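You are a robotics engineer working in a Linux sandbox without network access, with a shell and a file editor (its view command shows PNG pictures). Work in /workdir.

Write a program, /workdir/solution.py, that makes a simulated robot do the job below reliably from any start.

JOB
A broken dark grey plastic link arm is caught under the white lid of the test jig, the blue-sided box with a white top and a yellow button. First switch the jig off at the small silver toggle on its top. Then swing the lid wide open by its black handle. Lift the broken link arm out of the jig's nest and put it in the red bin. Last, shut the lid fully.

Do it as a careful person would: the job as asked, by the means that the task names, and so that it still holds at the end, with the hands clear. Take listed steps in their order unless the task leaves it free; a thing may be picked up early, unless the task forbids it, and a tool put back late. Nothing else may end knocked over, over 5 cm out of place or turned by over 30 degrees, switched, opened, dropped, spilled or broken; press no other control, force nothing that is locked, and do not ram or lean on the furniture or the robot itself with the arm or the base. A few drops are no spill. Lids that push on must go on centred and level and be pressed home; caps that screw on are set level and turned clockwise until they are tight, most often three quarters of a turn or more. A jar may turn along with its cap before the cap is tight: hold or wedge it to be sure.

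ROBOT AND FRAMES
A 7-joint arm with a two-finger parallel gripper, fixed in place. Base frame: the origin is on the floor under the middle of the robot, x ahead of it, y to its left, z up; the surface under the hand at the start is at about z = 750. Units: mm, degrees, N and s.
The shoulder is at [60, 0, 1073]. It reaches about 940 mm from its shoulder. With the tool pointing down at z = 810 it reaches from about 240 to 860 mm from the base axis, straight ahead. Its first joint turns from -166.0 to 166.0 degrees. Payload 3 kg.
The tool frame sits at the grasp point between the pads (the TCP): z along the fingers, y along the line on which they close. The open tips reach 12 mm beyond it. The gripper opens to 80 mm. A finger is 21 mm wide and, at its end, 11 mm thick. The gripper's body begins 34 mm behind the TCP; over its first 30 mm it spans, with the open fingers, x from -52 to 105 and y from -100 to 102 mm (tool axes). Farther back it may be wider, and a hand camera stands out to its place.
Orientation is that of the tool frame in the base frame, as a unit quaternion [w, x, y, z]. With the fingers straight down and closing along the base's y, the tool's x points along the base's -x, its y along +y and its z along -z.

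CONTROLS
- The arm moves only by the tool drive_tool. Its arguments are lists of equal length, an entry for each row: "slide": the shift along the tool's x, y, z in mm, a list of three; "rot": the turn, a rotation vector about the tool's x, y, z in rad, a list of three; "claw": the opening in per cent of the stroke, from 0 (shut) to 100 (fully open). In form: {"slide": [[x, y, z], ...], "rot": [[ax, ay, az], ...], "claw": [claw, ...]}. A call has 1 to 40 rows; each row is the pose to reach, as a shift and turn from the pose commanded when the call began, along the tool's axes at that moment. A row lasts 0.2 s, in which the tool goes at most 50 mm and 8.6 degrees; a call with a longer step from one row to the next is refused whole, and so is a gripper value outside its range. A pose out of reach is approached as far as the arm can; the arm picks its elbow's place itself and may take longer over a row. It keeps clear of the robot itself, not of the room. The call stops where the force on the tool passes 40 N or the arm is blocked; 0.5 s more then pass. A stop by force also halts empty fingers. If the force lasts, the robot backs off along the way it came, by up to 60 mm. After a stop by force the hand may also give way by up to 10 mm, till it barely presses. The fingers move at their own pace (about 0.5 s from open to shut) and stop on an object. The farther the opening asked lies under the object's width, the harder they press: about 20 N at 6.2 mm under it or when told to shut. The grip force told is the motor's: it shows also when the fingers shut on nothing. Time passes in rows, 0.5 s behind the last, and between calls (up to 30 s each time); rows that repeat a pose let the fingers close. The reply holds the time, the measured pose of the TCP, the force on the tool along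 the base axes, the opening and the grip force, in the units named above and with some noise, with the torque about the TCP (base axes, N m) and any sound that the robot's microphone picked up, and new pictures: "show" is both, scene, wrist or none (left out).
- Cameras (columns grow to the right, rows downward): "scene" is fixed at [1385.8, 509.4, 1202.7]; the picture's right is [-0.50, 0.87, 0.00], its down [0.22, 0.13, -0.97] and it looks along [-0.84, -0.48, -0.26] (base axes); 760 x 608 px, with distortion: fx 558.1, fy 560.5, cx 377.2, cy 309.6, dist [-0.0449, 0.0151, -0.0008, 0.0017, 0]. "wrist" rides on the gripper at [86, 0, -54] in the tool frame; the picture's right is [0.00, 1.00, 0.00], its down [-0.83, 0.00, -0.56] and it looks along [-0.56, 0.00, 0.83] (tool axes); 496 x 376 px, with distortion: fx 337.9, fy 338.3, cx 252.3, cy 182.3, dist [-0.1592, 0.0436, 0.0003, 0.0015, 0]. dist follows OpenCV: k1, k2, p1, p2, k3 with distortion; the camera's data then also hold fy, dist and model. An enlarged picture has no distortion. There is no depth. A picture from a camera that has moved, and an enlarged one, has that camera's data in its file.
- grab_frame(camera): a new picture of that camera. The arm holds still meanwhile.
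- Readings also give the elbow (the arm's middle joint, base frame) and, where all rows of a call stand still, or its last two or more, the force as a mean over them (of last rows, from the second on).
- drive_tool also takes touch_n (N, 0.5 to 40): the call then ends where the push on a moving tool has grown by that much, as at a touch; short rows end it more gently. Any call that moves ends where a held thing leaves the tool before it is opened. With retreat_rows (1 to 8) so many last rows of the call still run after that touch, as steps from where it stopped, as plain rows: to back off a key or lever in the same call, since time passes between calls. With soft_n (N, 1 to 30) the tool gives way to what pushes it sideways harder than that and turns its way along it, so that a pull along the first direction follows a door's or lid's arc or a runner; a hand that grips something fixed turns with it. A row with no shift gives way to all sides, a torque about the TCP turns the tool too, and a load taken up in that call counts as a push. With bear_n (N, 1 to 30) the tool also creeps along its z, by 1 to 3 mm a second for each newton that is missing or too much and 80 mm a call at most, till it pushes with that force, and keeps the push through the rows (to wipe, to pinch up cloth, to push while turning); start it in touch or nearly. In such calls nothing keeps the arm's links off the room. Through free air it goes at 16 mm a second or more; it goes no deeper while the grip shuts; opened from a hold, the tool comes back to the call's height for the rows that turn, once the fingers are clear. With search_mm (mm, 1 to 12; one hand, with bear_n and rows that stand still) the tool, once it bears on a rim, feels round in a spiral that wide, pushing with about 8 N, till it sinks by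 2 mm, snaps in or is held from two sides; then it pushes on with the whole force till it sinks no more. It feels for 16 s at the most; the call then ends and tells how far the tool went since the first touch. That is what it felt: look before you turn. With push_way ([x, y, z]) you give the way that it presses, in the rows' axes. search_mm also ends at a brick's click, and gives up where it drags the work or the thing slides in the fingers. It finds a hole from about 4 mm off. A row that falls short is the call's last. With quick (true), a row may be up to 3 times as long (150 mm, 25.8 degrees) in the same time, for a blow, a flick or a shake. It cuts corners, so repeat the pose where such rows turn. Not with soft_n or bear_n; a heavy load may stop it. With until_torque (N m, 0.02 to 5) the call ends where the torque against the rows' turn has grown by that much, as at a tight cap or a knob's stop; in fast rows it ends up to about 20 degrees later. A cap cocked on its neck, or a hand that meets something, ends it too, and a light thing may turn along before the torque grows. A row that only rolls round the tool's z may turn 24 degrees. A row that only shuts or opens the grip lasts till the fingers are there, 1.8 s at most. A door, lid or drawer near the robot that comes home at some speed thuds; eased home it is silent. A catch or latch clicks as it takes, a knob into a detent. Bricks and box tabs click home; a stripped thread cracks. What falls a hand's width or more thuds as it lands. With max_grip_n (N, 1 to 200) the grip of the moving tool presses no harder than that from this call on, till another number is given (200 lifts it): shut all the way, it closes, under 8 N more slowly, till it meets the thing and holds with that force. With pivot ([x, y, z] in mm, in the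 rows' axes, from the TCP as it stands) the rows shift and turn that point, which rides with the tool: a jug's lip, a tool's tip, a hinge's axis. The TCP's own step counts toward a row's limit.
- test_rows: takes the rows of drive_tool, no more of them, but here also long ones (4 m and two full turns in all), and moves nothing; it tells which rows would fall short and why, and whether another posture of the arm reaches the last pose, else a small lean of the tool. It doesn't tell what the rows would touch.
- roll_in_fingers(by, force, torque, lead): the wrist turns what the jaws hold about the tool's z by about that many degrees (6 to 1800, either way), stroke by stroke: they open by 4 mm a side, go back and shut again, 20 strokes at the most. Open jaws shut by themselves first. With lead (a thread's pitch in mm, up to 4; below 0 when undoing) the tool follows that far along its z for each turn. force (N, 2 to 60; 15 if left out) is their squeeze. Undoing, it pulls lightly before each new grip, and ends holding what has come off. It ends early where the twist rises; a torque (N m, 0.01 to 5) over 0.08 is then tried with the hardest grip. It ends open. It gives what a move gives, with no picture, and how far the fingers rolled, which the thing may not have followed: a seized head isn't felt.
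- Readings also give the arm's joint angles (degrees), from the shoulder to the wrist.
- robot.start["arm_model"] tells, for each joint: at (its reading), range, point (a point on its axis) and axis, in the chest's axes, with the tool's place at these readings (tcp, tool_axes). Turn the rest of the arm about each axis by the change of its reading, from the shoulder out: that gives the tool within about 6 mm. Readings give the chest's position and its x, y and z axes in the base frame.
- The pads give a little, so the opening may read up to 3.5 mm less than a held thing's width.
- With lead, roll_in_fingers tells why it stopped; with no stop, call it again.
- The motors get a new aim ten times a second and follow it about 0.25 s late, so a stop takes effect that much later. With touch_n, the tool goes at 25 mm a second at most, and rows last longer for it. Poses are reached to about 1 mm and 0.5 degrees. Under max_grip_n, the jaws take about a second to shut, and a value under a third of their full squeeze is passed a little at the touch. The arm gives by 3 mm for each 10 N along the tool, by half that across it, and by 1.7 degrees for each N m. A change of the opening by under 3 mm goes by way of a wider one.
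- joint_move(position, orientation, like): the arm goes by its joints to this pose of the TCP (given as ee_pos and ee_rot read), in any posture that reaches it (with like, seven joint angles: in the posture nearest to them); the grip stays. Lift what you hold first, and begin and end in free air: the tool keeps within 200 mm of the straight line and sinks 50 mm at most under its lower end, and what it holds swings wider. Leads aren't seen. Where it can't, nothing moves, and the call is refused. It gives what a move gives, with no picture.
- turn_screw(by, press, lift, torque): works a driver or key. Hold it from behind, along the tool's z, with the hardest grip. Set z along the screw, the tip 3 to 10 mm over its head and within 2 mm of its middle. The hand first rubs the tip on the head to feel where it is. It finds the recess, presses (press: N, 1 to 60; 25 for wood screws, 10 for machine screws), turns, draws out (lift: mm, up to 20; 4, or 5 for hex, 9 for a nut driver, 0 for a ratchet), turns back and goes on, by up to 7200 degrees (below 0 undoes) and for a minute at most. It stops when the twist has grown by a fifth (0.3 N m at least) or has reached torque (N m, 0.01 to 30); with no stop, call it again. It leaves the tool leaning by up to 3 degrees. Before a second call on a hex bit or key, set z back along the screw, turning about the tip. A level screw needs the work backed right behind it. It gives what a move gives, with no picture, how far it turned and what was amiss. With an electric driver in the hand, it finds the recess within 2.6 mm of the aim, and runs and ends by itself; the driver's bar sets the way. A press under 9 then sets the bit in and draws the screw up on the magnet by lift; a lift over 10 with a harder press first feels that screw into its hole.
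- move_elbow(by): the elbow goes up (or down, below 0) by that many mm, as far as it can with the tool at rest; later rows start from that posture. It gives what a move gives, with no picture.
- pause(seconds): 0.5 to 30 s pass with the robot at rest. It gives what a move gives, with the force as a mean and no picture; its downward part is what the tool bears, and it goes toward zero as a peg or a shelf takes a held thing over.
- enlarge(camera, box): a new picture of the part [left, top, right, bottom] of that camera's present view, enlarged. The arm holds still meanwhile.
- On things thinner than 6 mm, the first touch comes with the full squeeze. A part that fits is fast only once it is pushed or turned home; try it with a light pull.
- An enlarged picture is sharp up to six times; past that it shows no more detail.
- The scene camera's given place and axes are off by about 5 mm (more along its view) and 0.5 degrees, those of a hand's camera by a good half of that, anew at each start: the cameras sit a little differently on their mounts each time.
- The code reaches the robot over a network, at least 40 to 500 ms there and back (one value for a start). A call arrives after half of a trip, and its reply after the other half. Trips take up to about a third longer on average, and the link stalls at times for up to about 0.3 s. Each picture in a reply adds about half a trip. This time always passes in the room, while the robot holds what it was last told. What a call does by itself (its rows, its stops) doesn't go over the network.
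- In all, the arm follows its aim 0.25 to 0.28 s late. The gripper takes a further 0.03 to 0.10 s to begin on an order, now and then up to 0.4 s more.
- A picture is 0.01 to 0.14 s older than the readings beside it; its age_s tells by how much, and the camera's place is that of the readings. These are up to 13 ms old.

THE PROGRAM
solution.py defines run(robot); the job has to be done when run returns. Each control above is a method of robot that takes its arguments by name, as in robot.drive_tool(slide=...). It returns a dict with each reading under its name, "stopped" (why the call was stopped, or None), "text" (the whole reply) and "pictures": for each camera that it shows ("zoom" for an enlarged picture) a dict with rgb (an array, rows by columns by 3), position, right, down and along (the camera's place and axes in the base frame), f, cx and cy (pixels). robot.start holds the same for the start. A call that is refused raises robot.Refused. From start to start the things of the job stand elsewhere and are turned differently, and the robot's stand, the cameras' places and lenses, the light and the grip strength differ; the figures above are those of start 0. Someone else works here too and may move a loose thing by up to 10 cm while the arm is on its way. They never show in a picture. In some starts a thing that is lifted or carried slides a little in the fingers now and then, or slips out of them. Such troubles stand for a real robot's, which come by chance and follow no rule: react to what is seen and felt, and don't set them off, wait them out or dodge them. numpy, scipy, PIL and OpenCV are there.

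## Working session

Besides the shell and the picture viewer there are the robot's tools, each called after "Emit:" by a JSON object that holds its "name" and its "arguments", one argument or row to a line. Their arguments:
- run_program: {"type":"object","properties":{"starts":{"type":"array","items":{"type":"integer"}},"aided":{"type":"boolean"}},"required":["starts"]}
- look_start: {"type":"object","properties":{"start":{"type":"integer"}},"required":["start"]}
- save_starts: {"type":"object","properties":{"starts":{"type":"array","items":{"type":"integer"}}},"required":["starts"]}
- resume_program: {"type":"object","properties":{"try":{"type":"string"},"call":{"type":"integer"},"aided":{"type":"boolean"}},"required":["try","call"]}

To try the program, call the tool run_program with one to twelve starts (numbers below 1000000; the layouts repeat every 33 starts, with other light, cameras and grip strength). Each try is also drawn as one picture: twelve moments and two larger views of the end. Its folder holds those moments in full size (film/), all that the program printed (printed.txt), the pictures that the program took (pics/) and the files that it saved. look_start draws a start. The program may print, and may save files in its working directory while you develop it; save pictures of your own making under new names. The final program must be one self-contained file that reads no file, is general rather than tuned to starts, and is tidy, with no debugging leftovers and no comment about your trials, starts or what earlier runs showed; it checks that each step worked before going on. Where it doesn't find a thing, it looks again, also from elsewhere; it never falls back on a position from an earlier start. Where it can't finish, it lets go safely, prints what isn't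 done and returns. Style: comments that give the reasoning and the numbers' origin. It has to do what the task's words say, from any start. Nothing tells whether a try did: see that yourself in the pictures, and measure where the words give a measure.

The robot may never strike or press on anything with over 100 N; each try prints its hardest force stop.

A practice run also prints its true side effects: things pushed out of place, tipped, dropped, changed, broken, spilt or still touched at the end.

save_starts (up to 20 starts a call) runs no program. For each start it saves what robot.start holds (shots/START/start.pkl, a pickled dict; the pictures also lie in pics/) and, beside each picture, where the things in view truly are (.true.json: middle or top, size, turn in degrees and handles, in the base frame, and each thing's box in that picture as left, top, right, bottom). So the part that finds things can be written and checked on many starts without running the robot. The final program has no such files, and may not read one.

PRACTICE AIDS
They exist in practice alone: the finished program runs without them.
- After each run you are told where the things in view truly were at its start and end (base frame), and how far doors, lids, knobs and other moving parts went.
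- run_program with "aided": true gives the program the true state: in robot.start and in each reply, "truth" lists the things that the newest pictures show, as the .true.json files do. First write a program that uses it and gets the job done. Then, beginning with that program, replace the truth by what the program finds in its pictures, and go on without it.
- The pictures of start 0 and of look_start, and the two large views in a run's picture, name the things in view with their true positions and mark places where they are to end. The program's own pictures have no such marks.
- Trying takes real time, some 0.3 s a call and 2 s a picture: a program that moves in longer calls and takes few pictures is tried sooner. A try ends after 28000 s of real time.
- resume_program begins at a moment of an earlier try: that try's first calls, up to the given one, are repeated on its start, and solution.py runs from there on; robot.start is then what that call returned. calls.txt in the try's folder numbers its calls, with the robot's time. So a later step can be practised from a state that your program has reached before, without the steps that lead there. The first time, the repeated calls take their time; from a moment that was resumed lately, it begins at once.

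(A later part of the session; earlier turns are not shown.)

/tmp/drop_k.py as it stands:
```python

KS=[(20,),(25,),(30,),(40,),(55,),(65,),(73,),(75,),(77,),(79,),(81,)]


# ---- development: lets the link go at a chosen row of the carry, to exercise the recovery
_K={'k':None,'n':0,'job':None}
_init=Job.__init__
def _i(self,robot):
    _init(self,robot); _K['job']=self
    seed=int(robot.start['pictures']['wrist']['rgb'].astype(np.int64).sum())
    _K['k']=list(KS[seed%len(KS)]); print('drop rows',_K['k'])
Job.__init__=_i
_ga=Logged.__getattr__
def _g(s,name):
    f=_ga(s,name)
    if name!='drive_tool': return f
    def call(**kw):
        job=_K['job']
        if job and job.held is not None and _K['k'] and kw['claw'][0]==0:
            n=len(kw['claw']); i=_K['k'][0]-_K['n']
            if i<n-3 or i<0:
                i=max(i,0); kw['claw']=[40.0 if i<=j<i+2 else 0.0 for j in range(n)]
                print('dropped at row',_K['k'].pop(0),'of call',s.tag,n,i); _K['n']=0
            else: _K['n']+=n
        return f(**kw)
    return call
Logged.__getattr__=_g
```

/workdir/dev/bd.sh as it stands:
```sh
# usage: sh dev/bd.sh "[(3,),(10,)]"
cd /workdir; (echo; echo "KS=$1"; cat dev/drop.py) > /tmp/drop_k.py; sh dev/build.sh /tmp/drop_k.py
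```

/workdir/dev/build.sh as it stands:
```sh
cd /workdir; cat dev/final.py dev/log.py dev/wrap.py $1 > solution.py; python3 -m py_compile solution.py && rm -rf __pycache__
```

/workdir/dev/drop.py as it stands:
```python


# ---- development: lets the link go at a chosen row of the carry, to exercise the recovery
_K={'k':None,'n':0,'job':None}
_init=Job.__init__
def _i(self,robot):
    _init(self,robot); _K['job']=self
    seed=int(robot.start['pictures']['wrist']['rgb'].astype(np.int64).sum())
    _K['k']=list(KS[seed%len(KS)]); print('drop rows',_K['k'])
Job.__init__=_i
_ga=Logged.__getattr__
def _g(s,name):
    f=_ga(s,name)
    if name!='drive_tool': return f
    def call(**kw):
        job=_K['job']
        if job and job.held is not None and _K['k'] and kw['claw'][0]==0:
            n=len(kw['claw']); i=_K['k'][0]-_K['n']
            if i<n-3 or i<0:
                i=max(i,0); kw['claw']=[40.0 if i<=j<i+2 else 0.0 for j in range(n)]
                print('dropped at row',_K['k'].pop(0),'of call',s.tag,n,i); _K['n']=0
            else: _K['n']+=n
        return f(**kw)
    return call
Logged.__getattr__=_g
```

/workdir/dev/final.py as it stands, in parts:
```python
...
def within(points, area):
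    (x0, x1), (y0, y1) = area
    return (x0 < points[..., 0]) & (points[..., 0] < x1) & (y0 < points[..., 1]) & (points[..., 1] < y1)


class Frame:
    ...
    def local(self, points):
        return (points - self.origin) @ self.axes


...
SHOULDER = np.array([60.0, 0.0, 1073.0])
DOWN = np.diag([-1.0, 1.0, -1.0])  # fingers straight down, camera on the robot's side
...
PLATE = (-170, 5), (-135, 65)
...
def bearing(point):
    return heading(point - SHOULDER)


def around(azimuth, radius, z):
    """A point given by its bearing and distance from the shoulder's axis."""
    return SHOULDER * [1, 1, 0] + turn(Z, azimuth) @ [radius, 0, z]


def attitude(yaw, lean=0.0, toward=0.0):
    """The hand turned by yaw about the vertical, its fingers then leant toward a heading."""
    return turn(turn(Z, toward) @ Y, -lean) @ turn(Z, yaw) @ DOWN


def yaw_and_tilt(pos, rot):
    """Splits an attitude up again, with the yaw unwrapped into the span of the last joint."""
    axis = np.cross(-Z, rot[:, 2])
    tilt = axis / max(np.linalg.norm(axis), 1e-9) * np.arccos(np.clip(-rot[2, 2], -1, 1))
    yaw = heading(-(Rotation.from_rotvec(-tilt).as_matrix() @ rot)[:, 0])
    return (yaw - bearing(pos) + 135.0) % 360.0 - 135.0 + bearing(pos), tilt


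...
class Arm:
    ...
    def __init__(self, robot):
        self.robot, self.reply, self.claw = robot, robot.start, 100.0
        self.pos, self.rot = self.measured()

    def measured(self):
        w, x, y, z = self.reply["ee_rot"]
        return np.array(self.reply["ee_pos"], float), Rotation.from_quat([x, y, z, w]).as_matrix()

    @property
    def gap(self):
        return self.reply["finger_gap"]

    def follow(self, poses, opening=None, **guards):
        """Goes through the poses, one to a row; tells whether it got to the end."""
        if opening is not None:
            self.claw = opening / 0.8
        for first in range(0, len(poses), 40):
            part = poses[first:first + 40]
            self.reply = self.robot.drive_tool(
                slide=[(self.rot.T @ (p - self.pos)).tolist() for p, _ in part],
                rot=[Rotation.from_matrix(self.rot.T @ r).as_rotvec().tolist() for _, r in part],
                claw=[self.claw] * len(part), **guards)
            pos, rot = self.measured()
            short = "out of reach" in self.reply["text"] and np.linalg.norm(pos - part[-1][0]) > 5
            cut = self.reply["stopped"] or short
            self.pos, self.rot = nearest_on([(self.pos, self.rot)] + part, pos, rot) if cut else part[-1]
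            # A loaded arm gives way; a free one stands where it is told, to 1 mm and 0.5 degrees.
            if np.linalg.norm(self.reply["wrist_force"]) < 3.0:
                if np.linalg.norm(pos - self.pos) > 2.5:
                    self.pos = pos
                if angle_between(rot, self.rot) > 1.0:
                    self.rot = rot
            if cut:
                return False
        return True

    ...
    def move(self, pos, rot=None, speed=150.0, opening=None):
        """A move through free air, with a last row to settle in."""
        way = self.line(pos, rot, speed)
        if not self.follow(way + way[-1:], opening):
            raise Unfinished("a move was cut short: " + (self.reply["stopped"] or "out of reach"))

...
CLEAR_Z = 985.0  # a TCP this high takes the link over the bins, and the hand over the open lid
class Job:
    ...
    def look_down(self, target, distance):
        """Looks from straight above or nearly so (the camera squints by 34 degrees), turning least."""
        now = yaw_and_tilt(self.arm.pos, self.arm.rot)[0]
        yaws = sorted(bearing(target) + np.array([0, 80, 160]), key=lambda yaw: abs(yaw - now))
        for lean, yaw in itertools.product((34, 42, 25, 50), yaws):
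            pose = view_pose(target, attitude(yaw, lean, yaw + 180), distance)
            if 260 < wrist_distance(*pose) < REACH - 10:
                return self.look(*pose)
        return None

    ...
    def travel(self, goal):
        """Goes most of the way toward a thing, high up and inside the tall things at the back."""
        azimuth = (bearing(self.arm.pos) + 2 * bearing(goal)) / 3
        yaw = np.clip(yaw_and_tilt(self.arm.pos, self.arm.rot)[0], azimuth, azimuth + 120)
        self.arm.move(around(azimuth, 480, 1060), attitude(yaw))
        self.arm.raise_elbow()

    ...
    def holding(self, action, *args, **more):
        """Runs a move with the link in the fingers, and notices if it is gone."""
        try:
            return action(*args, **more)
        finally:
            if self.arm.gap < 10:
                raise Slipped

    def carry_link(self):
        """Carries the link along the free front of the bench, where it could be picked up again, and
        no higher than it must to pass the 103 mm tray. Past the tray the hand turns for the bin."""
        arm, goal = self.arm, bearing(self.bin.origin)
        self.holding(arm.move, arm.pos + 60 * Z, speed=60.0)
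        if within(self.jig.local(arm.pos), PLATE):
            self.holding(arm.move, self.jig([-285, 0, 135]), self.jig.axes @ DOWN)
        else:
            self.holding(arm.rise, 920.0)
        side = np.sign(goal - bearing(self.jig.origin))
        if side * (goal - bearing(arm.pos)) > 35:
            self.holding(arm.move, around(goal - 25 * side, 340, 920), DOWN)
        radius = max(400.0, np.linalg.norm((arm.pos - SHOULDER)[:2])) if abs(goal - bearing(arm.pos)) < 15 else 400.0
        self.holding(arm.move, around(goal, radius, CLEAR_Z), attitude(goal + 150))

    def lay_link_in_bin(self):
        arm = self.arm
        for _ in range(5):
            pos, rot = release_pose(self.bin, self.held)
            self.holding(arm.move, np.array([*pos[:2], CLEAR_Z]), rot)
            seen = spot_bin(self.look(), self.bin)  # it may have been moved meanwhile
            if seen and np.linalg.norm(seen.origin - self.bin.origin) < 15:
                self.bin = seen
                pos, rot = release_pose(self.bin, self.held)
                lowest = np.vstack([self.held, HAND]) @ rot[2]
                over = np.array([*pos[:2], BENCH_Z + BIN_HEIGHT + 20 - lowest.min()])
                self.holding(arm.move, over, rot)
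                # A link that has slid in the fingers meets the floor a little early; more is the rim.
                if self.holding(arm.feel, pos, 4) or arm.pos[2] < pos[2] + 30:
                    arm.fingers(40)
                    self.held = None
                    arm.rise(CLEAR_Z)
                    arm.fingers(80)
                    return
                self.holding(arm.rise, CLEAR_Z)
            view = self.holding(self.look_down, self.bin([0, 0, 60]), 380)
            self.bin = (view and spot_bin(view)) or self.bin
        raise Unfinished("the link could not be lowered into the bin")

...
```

View /workdir/dev/t.jpg

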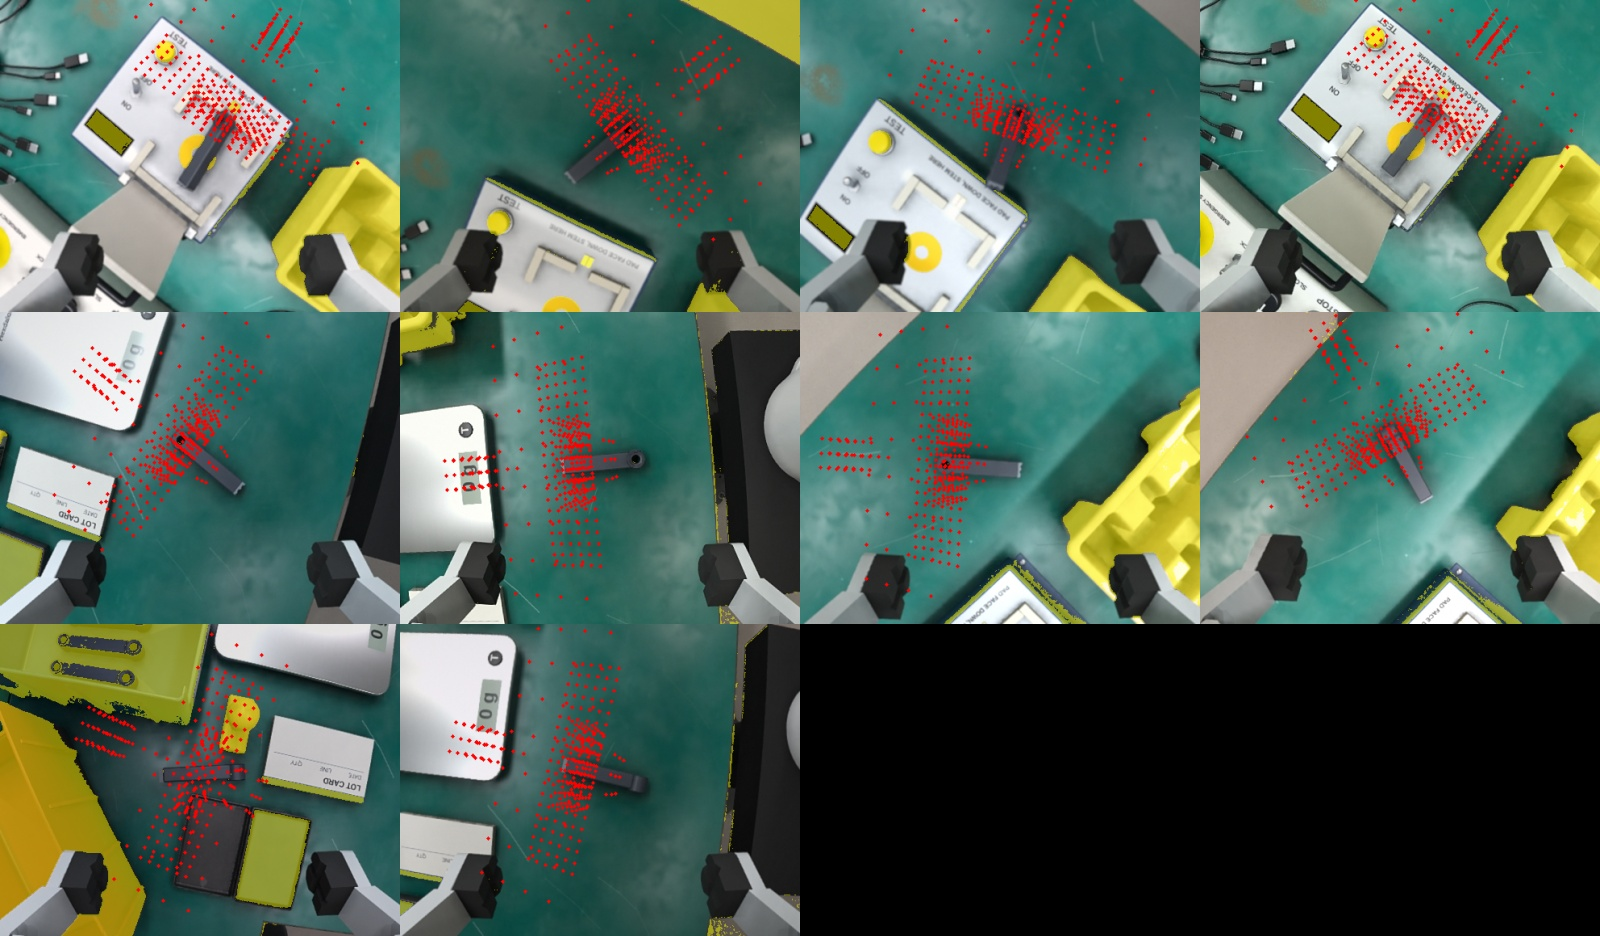

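```bash
cd /workdir && python3 - <<'EOF'
p='dev/final.py'; s=open(p).read()
def rep(a,b,n=1):
    global s
    assert s.count(a)==n,(a,s.count(a))
    s=s.replace(a,b)
rep('''        yaw = np.clip(yaw_and_tilt(self.arm.pos, self.arm.rot)[0], azimuth, azimuth + 120)
        self.arm.move(around(azimuth, 480, 1060), attitude(yaw))
''','''        self.arm.move(around(azimuth, 480, 1060), self.arm.upright(azimuth))
''')
rep('''    def follow(self, poses''','''    @property
    def yaw(self):
        return yaw_and_tilt(self.pos, self.rot)[0]

    def upright(self, azimuth):
        """The nearest attitude with the fingers down that leaves the last joint room on this bearing."""
        return attitude(np.clip(self.yaw, azimuth, azimuth + 120))

    def follow(self, poses''')
rep('''        now = yaw_and_tilt(self.arm.pos, self.arm.rot)[0]
        yaws = sorted(bearing(target) + np.array([0, 80, 160]), key=lambda yaw: abs(yaw - now))
''','''        yaws = sorted(bearing(target) + np.array([0, 80, 160]), key=lambda yaw: abs(yaw - self.arm.yaw))
''')
a=s.index('    def carry_link(self):'); b=s.index('    def lay_link_in_bin')
s=s[:a]+'''    def carry_link(self):
        """Carries the link along the free front of the bench, where it could be picked up again, and no
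        higher than it must to pass the tray (103 mm high). Past the tray the hand turns for the bin."""
        arm, goal = self.arm, bearing(self.bin.origin)
        self.holding(arm.move, arm.pos + 60 * Z, speed=60.0)
        if within(self.jig.local(arm.pos), PLATE):
            self.holding(arm.move, self.jig([-285, 0, 135]), self.jig.axes @ DOWN)
        else:
            self.holding(arm.rise, 920.0)
        remaining = goal - bearing(arm.pos)
        if abs(remaining) > 35:
            azimuth = goal - 25 * np.sign(remaining)
            self.holding(arm.move, around(azimuth, 340, 920), arm.upright(azimuth))
        radius = np.linalg.norm((arm.pos - SHOULDER)[:2]) if abs(remaining) < 15 else 0.0
        self.holding(arm.move, around(goal, max(radius, 400.0), CLEAR_Z), attitude(goal + 150))

'''+s[b:]
open(p,'w').write(s)
EOF
sh dev/bd.sh "[(22,),(25,),(30,),(40,),(48,),(55,),(65,),(72,),(74,)]"
```

```text
(no output)
```

Emit:
{"name": "run_program", "arguments": {
  "starts": [19,23,24,25,26,27,28,29],
  "aided": true
}}

```text
start 19: the program ran to its end; ended at 257 s after 101 calls; force stops 0; side effects: none; picture: runs/014_start19/film.png
truly, at the start (base frame, mm): pad tester switch middle [594.0, -578.0, 799.0], turned to 22.0 degrees (shut -22.0, open 22.0); tester lid middle [610.0, -475.0, 814.0], turned to 11.8 degrees (shut 0.0, open 105.0); broken link arm middle [593.0, -470.0, 793.0], turned 0.0 degrees; reject bin middle [802.0, 403.0, 812.0], turned 11.0 degrees; empty pulp tray middle [565.0, -230.0, 801.0], turned -88.0 degrees; check scale tare button middle [499.0, -30.0, 769.0], slid to -0.0 (shut 0.0, open 2.0); swivel collar middle [845.0, -52.0, 894.0], turned to -0.0 degrees (shut -90.0, open 90.0)
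truly, at the end (base frame, mm): pad tester switch middle [582.0, -578.0, 799.0], turned to -22.0 degrees (shut -22.0, open 22.0); tester lid middle [608.0, -475.0, 801.0], turned to -0.0 degrees (shut 0.0, open 105.0); reject bin middle [801.0, 403.0, 813.0], turned 11.0 degrees; test button middle [530.0, -578.0, 794.0], slid to -0.0 (shut 0.0, open 4.0); wide cable end middle [607.0, -684.0, 754.0], turned 141.0 degrees; small cable end middle [644.0, -700.0, 753.0], turned 131.0 degrees; wide cable end middle [675.0, -687.0, 754.0], turned 125.0 degrees; empty pulp tray middle [565.0, -230.0, 801.0], turned -88.0 degrees; loose lead end middle [655.0, -736.0, 754.0]; speed dial middle [828.0, -485.0, 825.0], turned to 0.0 degrees (shut -120.0, open 120.0); small cable end middle [707.0, -705.0, 753.0], turned 115.0 degrees; wide cable end middle [740.0, -671.0, 754.0], turned 111.0 degrees; direction switch middle [834.0, -542.0, 824.0], turned to 22.0 degrees (shut -22.0, open 22.0); loose lead end middle [674.0, -743.0, 754.0]; stop button middle [825.0, -428.0, 819.0], slid to -0.0 (shut 0.0, open 4.0); start button middle [825.0, -382.0, 819.0], slid to -0.0 (shut 0.0, open 4.0)
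truly, parts that move: pad tester switch turns from -22 (shut) to 22 (open) degrees: 22 at the start, -22 to 22 on the way, -22 at the end; tester lid turns from 0 (shut) to 105 (open) degrees: 11.8 at the start, -0 to 103.9 on the way, -0 at the end; check scale tare button slides from 0 (shut) to 2 (open) mm: -0 at the start, -0 to -0 on the way, -0 at the end; swivel collar turns from -90 (shut) to 90 (open) degrees: -0 at the start, -0 to -0 on the way, -0 at the end; lead tester switch turns from -22 (shut) to 22 (open) degrees: -22 at the start, -22 to -22 on the way, -22 at the end; speed dial turns from -120 (shut) to 120 (open) degrees: 0 at the start, 0 to 0 on the way, 0 at the end; stop button slides from 0 (shut) to 4 (open) mm: -0 at the start, -0 to -0 on the way, -0 at the end; direction switch turns from -22 (shut) to 22 (open) degrees: 22 at the start, 22 to 22 on the way, 22 at the end
drop rows [22]
dropped at row 22 of call carry_link 18 7
raise carry_link Slipped() [399.  21. 920.] 89.2
raise carry_link Slipped() [ 355. -281.  826.] 119.3
raise lay_link_in_bin Slipped() [632. 324. 981.] 158.2
Done: the jig is off, the link is in the red bin and the lid is shut.

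start 23: the program ran to its end; ended at 267 s after 107 calls; force stops 0; side effects: none; picture: runs/014_start23/film.png
truly, at the start (base frame, mm): pad tester switch middle [594.0, -578.0, 799.0], turned to 22.0 degrees (shut -22.0, open 22.0); tester lid middle [610.0, -475.0, 814.0], turned to 11.8 degrees (shut 0.0, open 105.0); broken link arm middle [593.0, -470.0, 793.0], turned 0.0 degrees; reject bin middle [819.0, 374.0, 812.0], turned 20.0 degrees; check scale tare button middle [499.0, -30.0, 769.0], slid to -0.0 (shut 0.0, open 2.0); empty pulp tray middle [565.0, -230.0, 801.0], turned -88.0 degrees; check scale middle [585.0, 25.0, 759.0], turned -90.0 degrees; swivel collar middle [845.0, -53.0, 894.0], turned to -0.0 degrees (shut -90.0, open 90.0); link arm middle [745.0, -50.0, 758.0], turned -78.0 degrees; rubber stamp middle [650.0, 180.0, 789.0], turned -90.0 degrees
truly, at the end (base frame, mm): pad tester switch middle [582.0, -578.0, 799.0], turned to -22.0 degrees (shut -22.0, open 22.0); tester lid middle [686.0, -475.0, 860.0], turned to 102.8 degrees (shut 0.0, open 105.0); reject bin middle [819.0, 374.0, 812.0], turned 20.0 degrees; swivel collar middle [853.0, -51.0, 894.0], turned to -0.1 degrees (shut -90.0, open 90.0); stand post middle [858.0, -54.0, 849.0], turned 111.0 degrees; link arm middle [745.0, -50.0, 758.0], turned -78.0 degrees; check scale middle [585.0, 25.0, 759.0], turned -90.0 degrees; link bin middle [818.0, 120.0, 812.0], turned -90.0 degrees; wide usb plug middle [768.0, -145.0, 754.0], turned -90.0 degrees; link arm middle [828.0, 85.0, 762.0], turned 4.0 degrees; check scale tare button middle [499.0, -30.0, 769.0], slid to -0.0 (shut 0.0, open 2.0); rubber stamp middle [650.0, 180.0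, 789.0], turned -90.0 degrees; empty pulp tray middle [565.0, -230.0, 801.0], turned -88.0 degrees; link arm middle [828.0, 120.0, 762.0], turned 2.0 degrees; short usb lead middle [704.0, -212.0, 752.0]; link arm middle [828.0, 155.0, 762.0], turned 0.0 degrees
truly, parts that move: pad tester switch turns from -22 (shut) to 22 (open) degrees: 22 at the start, -22 to 22 on the way, -22 at the end; tester lid turns from 0 (shut) to 105 (open) degrees: 11.8 at the start, 11.8 to 102.8 on the way, 102.8 at the end; check scale tare button slides from 0 (shut) to 2 (open) mm: -0 at the start, -0 to -0 on the way, -0 at the end; swivel collar turns from -90 (shut) to 90 (open) degrees: -0 at the start, -0.1 to 0.4 on the way, -0.1 at the end; lead tester switch turns from -22 (shut) to 22 (open) degrees: -22 at the start, -22 to -22 on the way, -22 at the end; speed dial turns from -120 (shut) to 120 (open) degrees: 0 at the start, 0 to 0 on the way, 0 at the end; stop button slides from 0 (shut) to 4 (open) mm: -0 at the start, -0 to -0 on the way, -0 at the end; direction switch turns from -22 (shut) to 22 (open) degrees: 22 at the start, 22 to 22 on the way, 22 at the end
drop rows [22]
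dropped at row 22 of call carry_link 18 7
raise carry_link Slipped() [400.   7. 920.] 91.9
Stopped: the link could not be brought to the bin. Not done: put the link in the red bin, shut the lid.

start 24: the program ran to its end; ended at 227 s after 88 calls; force stops 0; side effects: none; picture: runs/014_start24/film.png
truly, at the start (base frame, mm): pad tester switch middle [594.0, -628.0, 799.0], turned to 22.0 degrees (shut -22.0, open 22.0); tester lid middle [610.0, -525.0, 814.0], turned to 11.8 degrees (shut 0.0, open 105.0); broken link arm middle [593.0, -520.0, 793.0], turned 0.0 degrees; reject bin middle [815.0, 382.0, 812.0], turned -179.0 degrees
truly, at the end (base frame, mm): pad tester switch middle [582.0, -628.0, 799.0], turned to -22.0 degrees (shut -22.0, open 22.0); tester lid middle [608.0, -525.0, 801.0], turned to -0.0 degrees (shut 0.0, open 105.0); reject bin middle [812.0, 385.0, 813.0], turned -177.0 degrees; test button middle [530.0, -628.0, 794.0], slid to -0.0 (shut 0.0, open 4.0); wide cable end middle [607.0, -734.0, 754.0], turned 141.0 degrees; small cable end middle [644.0, -750.0, 753.0], turned 131.0 degrees; wide cable end middle [675.0, -737.0, 754.0], turned 125.0 degrees; empty pulp tray middle [565.0, -280.0, 801.0], turned -88.0 degrees; loose lead end middle [655.0, -786.0, 754.0]; speed dial middle [828.0, -535.0, 825.0], turned to 0.0 degrees (shut -120.0, open 120.0); small cable end middle [707.0, -755.0, 753.0], turned 115.0 degrees; wide cable end middle [740.0, -721.0, 754.0], turned 111.0 degrees; direction switch middle [834.0, -592.0, 824.0], turned to 22.0 degrees (shut -22.0, open 22.0); loose lead end middle [674.0, -793.0, 754.0]; stop button middle [825.0, -478.0, 819.0], slid to -0.0 (shut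 0.0, open 4.0); emergency stop knob middle [845.0, -658.0, 840.0], slid to 0.0 (shut 0.0, open 8.0)
truly, parts that move: pad tester switch turns from -22 (shut) to 22 (open) degrees: 22 at the start, -22 to 22 on the way, -22 at the end; tester lid turns from 0 (shut) to 105 (open) degrees: 11.8 at the start, -0 to 100.6 on the way, -0 at the end; check scale tare button slides from 0 (shut) to 2 (open) mm: -0 at the start, -0 to -0 on the way, -0 at the end; swivel collar turns from -90 (shut) to 90 (open) degrees: -0 at the start, -0 to -0 on the way, -0 at the end; test button slides from 0 (shut) to 4 (open) mm: -0 at the start, -0 to -0 on the way, -0 at the end; speed dial turns from -120 (shut) to 120 (open) degrees: 0 at the start, 0 to 0 on the way, 0 at the end; stop button slides from 0 (shut) to 4 (open) mm: -0 at the start, -0 to -0 on the way, -0 at the end; direction switch turns from -22 (shut) to 22 (open) degrees: 22 at the start, 22 to 22 on the way, 22 at the end
drop rows [22]
dropped at row 22 of call carry_link 19 7
raise carry_link Slipped() [399.  12. 918.] 93.0
Done: the jig is off, the link is in the red bin and the lid is shut.

start 25: the program ran to its end; ended at 135 s after 56 calls; force stops 0; side effects: none; picture: runs/014_start25/film.png
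truly, at the start (base frame, mm): pad tester switch middle [594.0, -578.0, 799.0], turned to 22.0 degrees (shut -22.0, open 22.0); tester lid middle [610.0, -475.0, 814.0], turned to 11.8 degrees (shut 0.0, open 105.0); broken link arm middle [593.0, -470.0, 793.0], turned 0.0 degrees; reject bin middle [842.0, 347.0, 812.0], turned -147.0 degrees; empty pulp tray middle [565.0, -230.0, 801.0], turned -88.0 degrees; check scale tare button middle [499.0, -30.0, 769.0], slid to -0.0 (shut 0.0, open 2.0)
truly, at the end (base frame, mm): tester lid middle [685.0, -475.0, 860.0], turned to 102.7 degrees (shut 0.0, open 105.0); broken link arm middle [418.0, 78.0, 759.0], turned 92.0 degrees; reject bin middle [842.0, 347.0, 812.0], turned -147.0 degrees; check scale tare button middle [499.0, -30.0, 769.0], slid to -0.0 (shut 0.0, open 2.0); lot card block middle [545.0, 198.0, 756.0], turned 0.0 degrees; check scale middle [585.0, 25.0, 759.0], turned -90.0 degrees; rubber stamp middle [650.0, 180.0, 789.0], turned -90.0 degrees; ink pad middle [615.0, 320.0, 758.0], turned -90.0 degrees; empty pulp tray middle [565.0, -230.0, 801.0], turned -88.0 degrees; link arm middle [745.0, -50.0, 758.0], turned -78.0 degrees
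truly, parts that move: pad tester switch turns from -22 (shut) to 22 (open) degrees: 22 at the start, -22 to 22 on the way, -22 at the end; tester lid turns from 0 (shut) to 105 (open) degrees: 11.8 at the start, 11.8 to 102.8 on the way, 102.7 at the end; check scale tare button slides from 0 (shut) to 2 (open) mm: -0 at the start, -0 to -0 on the way, -0 at the end; swivel collar turns from -90 (shut) to 90 (open) degrees: -0 at the start, -0 to -0 on the way, -0 at the end; test button slides from 0 (shut) to 4 (open) mm: -0 at the start, -0 to -0 on the way, -0 at the end; speed dial turns from -120 (shut) to 120 (open) degrees: 0 at the start, 0 to 0 on the way, 0 at the end; stop button slides from 0 (shut) to 4 (open) mm: -0 at the start, -0 to -0 on the way, -0 at the end; direction switch turns from -22 (shut) to 22 (open) degrees: 22 at the start, 22 to 22 on the way, 22 at the end
drop rows [48]
dropped at row 48 of call carry_link 36 16
raise carry_link Slipped() [425. 163. 985.] 95.6
raise carry_link Slipped() [417. 100. 920.] 130.7
Stopped: a move was cut short: stopped in row 2: the held thing left the tool; the commanded pose is now the measured one. Not done: put the link in the red bin, shut the lid.

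start 26: the program ran to its end; ended at 175 s after 71 calls; force stops 0; side effects: none; picture: runs/014_start26/film.png
truly, at the start (base frame, mm): pad tester switch middle [594.0, -528.0, 799.0], turned to 22.0 degrees (shut -22.0, open 22.0); tester lid middle [610.0, -425.0, 814.0], turned to 11.8 degrees (shut 0.0, open 105.0); broken link arm middle [593.0, -420.0, 793.0], turned 0.0 degrees; reject bin middle [834.0, 382.0, 812.0], turned -2.0 degrees; empty pulp tray middle [565.0, -180.0, 801.0], turned -88.0 degrees; check scale tare button middle [499.0, 20.0, 769.0], slid to -0.0 (shut 0.0, open 2.0); test button middle [530.0, -528.0, 794.0], slid to -0.0 (shut 0.0, open 4.0)
truly, at the end (base frame, mm): pad tester switch middle [582.0, -528.0, 799.0], turned to -22.0 degrees (shut -22.0, open 22.0); tester lid middle [684.0, -425.0, 860.0], turned to 101.7 degrees (shut 0.0, open 105.0); broken link arm middle [591.0, -443.0, 798.0], turned 60.0 degrees; reject bin middle [834.0, 382.0, 812.0], turned -2.0 degrees; test button middle [530.0, -528.0, 794.0], slid to -0.0 (shut 0.0, open 4.0); empty pulp tray middle [565.0, -180.0, 801.0], turned -88.0 degrees; small cable end middle [644.0, -650.0, 753.0], turned 131.0 degrees; speed dial middle [828.0, -435.0, 825.0], turned to 0.0 degrees (shut -120.0, open 120.0); wide cable end middle [675.0, -637.0, 754.0], turned 125.0 degrees; stop button middle [825.0, -378.0, 819.0], slid to -0.0 (shut 0.0, open 4.0); direction switch middle [834.0, -492.0, 824.0], turned to 22.0 degrees (shut -22.0, open 22.0); start button middle [825.0, -332.0, 819.0], slid to -0.0 (shut 0.0, open 4.0); loose lead end middle [655.0, -686.0, 754.0]; wide cable end middle [740.0, -621.0, 754.0], turned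 111.0 degrees; emergency stop knob middle [845.0, -558.0, 840.0], slid to 0.0 (shut 0.0, open 8.0); small cable end middle [707.0, -655.0, 753.0], turned 115.0 degrees
truly, parts that move: pad tester switch turns from -22 (shut) to 22 (open) degrees: 22 at the start, -22 to 22 on the way, -22 at the end; tester lid turns from 0 (shut) to 105 (open) degrees: 11.8 at the start, 11.4 to 101.7 on the way, 101.7 at the end; check scale tare button slides from 0 (shut) to 2 (open) mm: -0 at the start, -0 to -0 on the way, -0 at the end; test button slides from 0 (shut) to 4 (open) mm: -0 at the start, -0 to -0 on the way, -0 at the end; swivel collar turns from -90 (shut) to 90 (open) degrees: -0 at the start, -0 to -0 on the way, -0 at the end; lead tester switch turns from -22 (shut) to 22 (open) degrees: -22 at the start, -22 to -22 on the way, -22 at the end; start button slides from 0 (shut) to 4 (open) mm: -0 at the start, -0 to -0 on the way, -0 at the end; speed dial turns from -120 (shut) to 120 (open) degrees: 0 at the start, 0 to 0 on the way, 0 at the end
drop rows [55]
raise carry_link Slipped() [ 559. -421.  863.] 83.3
raise carry_link Slipped() [ 554. -424.  868.] 169.6
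Stopped: a move was cut short: stopped in row 1: the held thing left the tool; the commanded pose is now the measured one. Not done: put the link in the red bin, shut the lid.

start 27: the program ran to its end; ended at 212 s after 79 calls; force stops 0; side effects: none; picture: runs/014_start27/film.png
truly, at the start (base frame, mm): pad tester switch middle [594.0, -478.0, 799.0], turned to 22.0 degrees (shut -22.0, open 22.0); tester lid middle [610.0, -375.0, 814.0], turned to 11.8 degrees (shut 0.0, open 105.0); broken link arm middle [593.0, -370.0, 793.0], turned 0.0 degrees; reject bin middle [801.0, 439.0, 812.0], turned -11.0 degrees; check scale tare button middle [499.0, 70.0, 769.0], slid to -0.0 (shut 0.0, open 2.0); check scale middle [585.0, 125.0, 759.0], turned -90.0 degrees; empty pulp tray middle [565.0, -130.0, 801.0], turned -88.0 degrees; swivel collar middle [845.0, 48.0, 894.0], turned to -0.0 degrees (shut -90.0, open 90.0); rubber stamp middle [650.0, 280.0, 789.0], turned -90.0 degrees; lot card block middle [545.0, 298.0, 756.0], turned 0.0 degrees; link arm middle [745.0, 50.0, 758.0], turned -78.0 degrees; short usb lead middle [704.0, -111.0, 752.0]; stand post middle [850.0, 45.0, 849.0], turned 110.0 degrees
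truly, at the end (base frame, mm): tester lid middle [685.0, -375.0, 860.0], turned to 102.5 degrees (shut 0.0, open 105.0); broken link arm middle [290.0, 143.0, 758.0], turned 32.0 degrees; reject bin middle [801.0, 439.0, 812.0], turned -11.0 degrees; check scale tare button middle [499.0, 70.0, 769.0], slid to -0.0 (shut 0.0, open 2.0); lot card block middle [545.0, 298.0, 756.0], turned 0.0 degrees; check scale middle [585.0, 125.0, 759.0], turned -90.0 degrees; rubber stamp middle [650.0, 280.0, 789.0], turned -90.0 degrees; empty pulp tray middle [565.0, -130.0, 801.0], turned -88.0 degrees; ink pad middle [615.0, 420.0, 758.0], turned -90.0 degrees
truly, parts that move: pad tester switch turns from -22 (shut) to 22 (open) degrees: 22 at the start, -22 to 22 on the way, -22 at the end; tester lid turns from 0 (shut) to 105 (open) degrees: 11.8 at the start, 11.5 to 102.5 on the way, 102.5 at the end; check scale tare button slides from 0 (shut) to 2 (open) mm: -0 at the start, -0 to -0 on the way, -0 at the end; swivel collar turns from -90 (shut) to 90 (open) degrees: -0 at the start, -0 to -0 on the way, -0 at the end; test button slides from 0 (shut) to 4 (open) mm: -0 at the start, -0 to -0 on the way, -0 at the end; lead tester switch turns from -22 (shut) to 22 (open) degrees: -22 at the start, -22 to -22 on the way, -22 at the end; start button slides from 0 (shut) to 4 (open) mm: -0 at the start, -0 to -0 on the way, -0 at the end; stop button slides from 0 (shut) to 4 (open) mm: -0 at the start, -0 to -0 on the way, -0 at the end
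drop rows [30]
dropped at row 30 of call carry_link 37 0
raise carry_link Slipped() [403. 205. 985.] 102.7
raise lay_link_in_bin Unfinished('the link could not be lowered into the bin') [ 759.  433. 1097.] 181.3
Stopped: the link could not be lowered into the bin. Not done: put the link in the red bin, shut the lid.

start 28: the program ran to its end; ended at 221 s after 87 calls; force stops 0; side effects: none; picture: runs/014_start28/film.png
truly, at the start (base frame, mm): pad tester switch middle [594.0, -578.0, 799.0], turned to 22.0 degrees (shut -22.0, open 22.0); tester lid middle [610.0, -475.0, 814.0], turned to 11.8 degrees (shut 0.0, open 105.0); broken link arm middle [593.0, -470.0, 793.0], turned 0.0 degrees; reject bin middle [823.0, 441.0, 812.0], turned -4.0 degrees
truly, at the end (base frame, mm): pad tester switch middle [582.0, -578.0, 799.0], turned to -22.0 degrees (shut -22.0, open 22.0); tester lid middle [608.0, -475.0, 801.0], turned to -0.0 degrees (shut 0.0, open 105.0); reject bin middle [823.0, 441.0, 813.0], turned -4.0 degrees; test button middle [530.0, -578.0, 794.0], slid to -0.0 (shut 0.0, open 4.0); wide cable end middle [607.0, -684.0, 754.0], turned 141.0 degrees; small cable end middle [644.0, -700.0, 753.0], turned 131.0 degrees; wide cable end middle [675.0, -687.0, 754.0], turned 125.0 degrees; empty pulp tray middle [565.0, -230.0, 801.0], turned -88.0 degrees; loose lead end middle [655.0, -736.0, 754.0]; speed dial middle [828.0, -485.0, 825.0], turned to 0.0 degrees (shut -120.0, open 120.0); small cable end middle [707.0, -705.0, 753.0], turned 115.0 degrees; wide cable end middle [740.0, -671.0, 754.0], turned 111.0 degrees; direction switch middle [834.0, -542.0, 824.0], turned to 22.0 degrees (shut -22.0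, open 22.0); loose lead end middle [674.0, -743.0, 754.0]; stop button middle [825.0, -428.0, 819.0], slid to -0.0 (shut 0.0, open 4.0); start button middle [825.0, -382.0, 819.0], slid to -0.0 (shut 0.0, open 4.0)
truly, parts that move: pad tester switch turns from -22 (shut) to 22 (open) degrees: 22 at the start, -22 to 22 on the way, -22 at the end; tester lid turns from 0 (shut) to 105 (open) degrees: 11.8 at the start, -0 to 103.3 on the way, -0 at the end; check scale tare button slides from 0 (shut) to 2 (open) mm: -0 at the start, -0 to -0 on the way, -0 at the end; swivel collar turns from -90 (shut) to 90 (open) degrees: -0 at the start, -0 to -0 on the way, -0 at the end; lead tester switch turns from -22 (shut) to 22 (open) degrees: -22 at the start, -22 to -22 on the way, -22 at the end; speed dial turns from -120 (shut) to 120 (open) degrees: 0 at the start, 0 to 0 on the way, 0 at the end; stop button slides from 0 (shut) to 4 (open) mm: -0 at the start, -0 to -0 on the way, -0 at the end; direction switch turns from -22 (shut) to 22 (open) degrees: 22 at the start, 22 to 22 on the way, 22 at the end
drop rows [22]
dropped at row 22 of call carry_link 18 7
raise carry_link Slipped() [399.  30. 920.] 91.2
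raise carry_link Slipped() [ 395. -243.  824.] 120.7
Done: the jig is off, the link is in the red bin and the lid is shut.

start 29: the program ran to its end; ended at 189 s after 76 calls; force stops 0; side effects: none; picture: runs/014_start29/film.png
truly, at the start (base frame, mm): pad tester switch middle [594.0, -578.0, 799.0], turned to 22.0 degrees (shut -22.0, open 22.0); tester lid middle [610.0, -475.0, 814.0], turned to 11.8 degrees (shut 0.0, open 105.0); broken link arm middle [593.0, -470.0, 793.0], turned 0.0 degrees; reject bin middle [803.0, 397.0, 812.0], turned -179.0 degrees; check scale tare button middle [499.0, -30.0, 769.0], slid to -0.0 (shut 0.0, open 2.0); check scale middle [585.0, 25.0, 759.0], turned -90.0 degrees; lot card block middle [545.0, 198.0, 756.0], turned 0.0 degrees; rubber stamp middle [650.0, 180.0, 789.0], turned -90.0 degrees
truly, at the end (base frame, mm): pad tester switch middle [582.0, -578.0, 799.0], turned to -22.0 degrees (shut -22.0, open 22.0); tester lid middle [608.0, -475.0, 801.0], turned to -0.0 degrees (shut 0.0, open 105.0); reject bin middle [802.0, 396.0, 813.0], turned -180.0 degrees; test button middle [530.0, -578.0, 794.0], slid to -0.0 (shut 0.0, open 4.0); wide cable end middle [607.0, -684.0, 754.0], turned 141.0 degrees; small cable end middle [644.0, -700.0, 753.0], turned 131.0 degrees; empty pulp tray middle [565.0, -230.0, 801.0], turned -88.0 degrees; wide cable end middle [675.0, -687.0, 754.0], turned 125.0 degrees; loose lead end middle [655.0, -736.0, 754.0]; speed dial middle [828.0, -485.0, 825.0], turned to 0.0 degrees (shut -120.0, open 120.0); small cable end middle [707.0, -705.0, 753.0], turned 115.0 degrees; direction switch middle [834.0, -542.0, 824.0], turned to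 22.0 degrees (shut -22.0, open 22.0); wide cable end middle [740.0, -671.0, 754.0], turned 111.0 degrees; stop button middle [825.0, -428.0, 819.0], slid to -0.0 (shut 0.0, open 4.0); loose lead end middle [674.0, -743.0, 754.0]; start button middle [825.0, -382.0, 819.0], slid to -0.0 (shut 0.0, open 4.0)
truly, parts that move: pad tester switch turns from -22 (shut) to 22 (open) degrees: 22 at the start, -22 to 22 on the way, -22 at the end; tester lid turns from 0 (shut) to 105 (open) degrees: 11.8 at the start, -0 to 104.5 on the way, -0 at the end; check scale tare button slides from 0 (shut) to 2 (open) mm: -0 at the start, -0 to -0 on the way, -0 at the end; swivel collar turns from -90 (shut) to 90 (open) degrees: -0 at the start, -0 to -0 on the way, -0 at the end; lead tester switch turns from -22 (shut) to 22 (open) degrees: -22 at the start, -22 to -22 on the way, -22 at the end; test button slides from 0 (shut) to 4 (open) mm: -0 at the start, -0 to -0 on the way, -0 at the end; speed dial turns from -120 (shut) to 120 (open) degrees: 0 at the start, 0 to 0 on the way, 0 at the end; stop button slides from 0 (shut) to 4 (open) mm: -0 at the start, -0 to -0 on the way, -0 at the end
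drop rows [48]
dropped at row 48 of call carry_link 37 15
raise carry_link Slipped() [414. 186. 985.] 97.9
Done: the jig is off, the link is in the red bin and the lid is shut.
```

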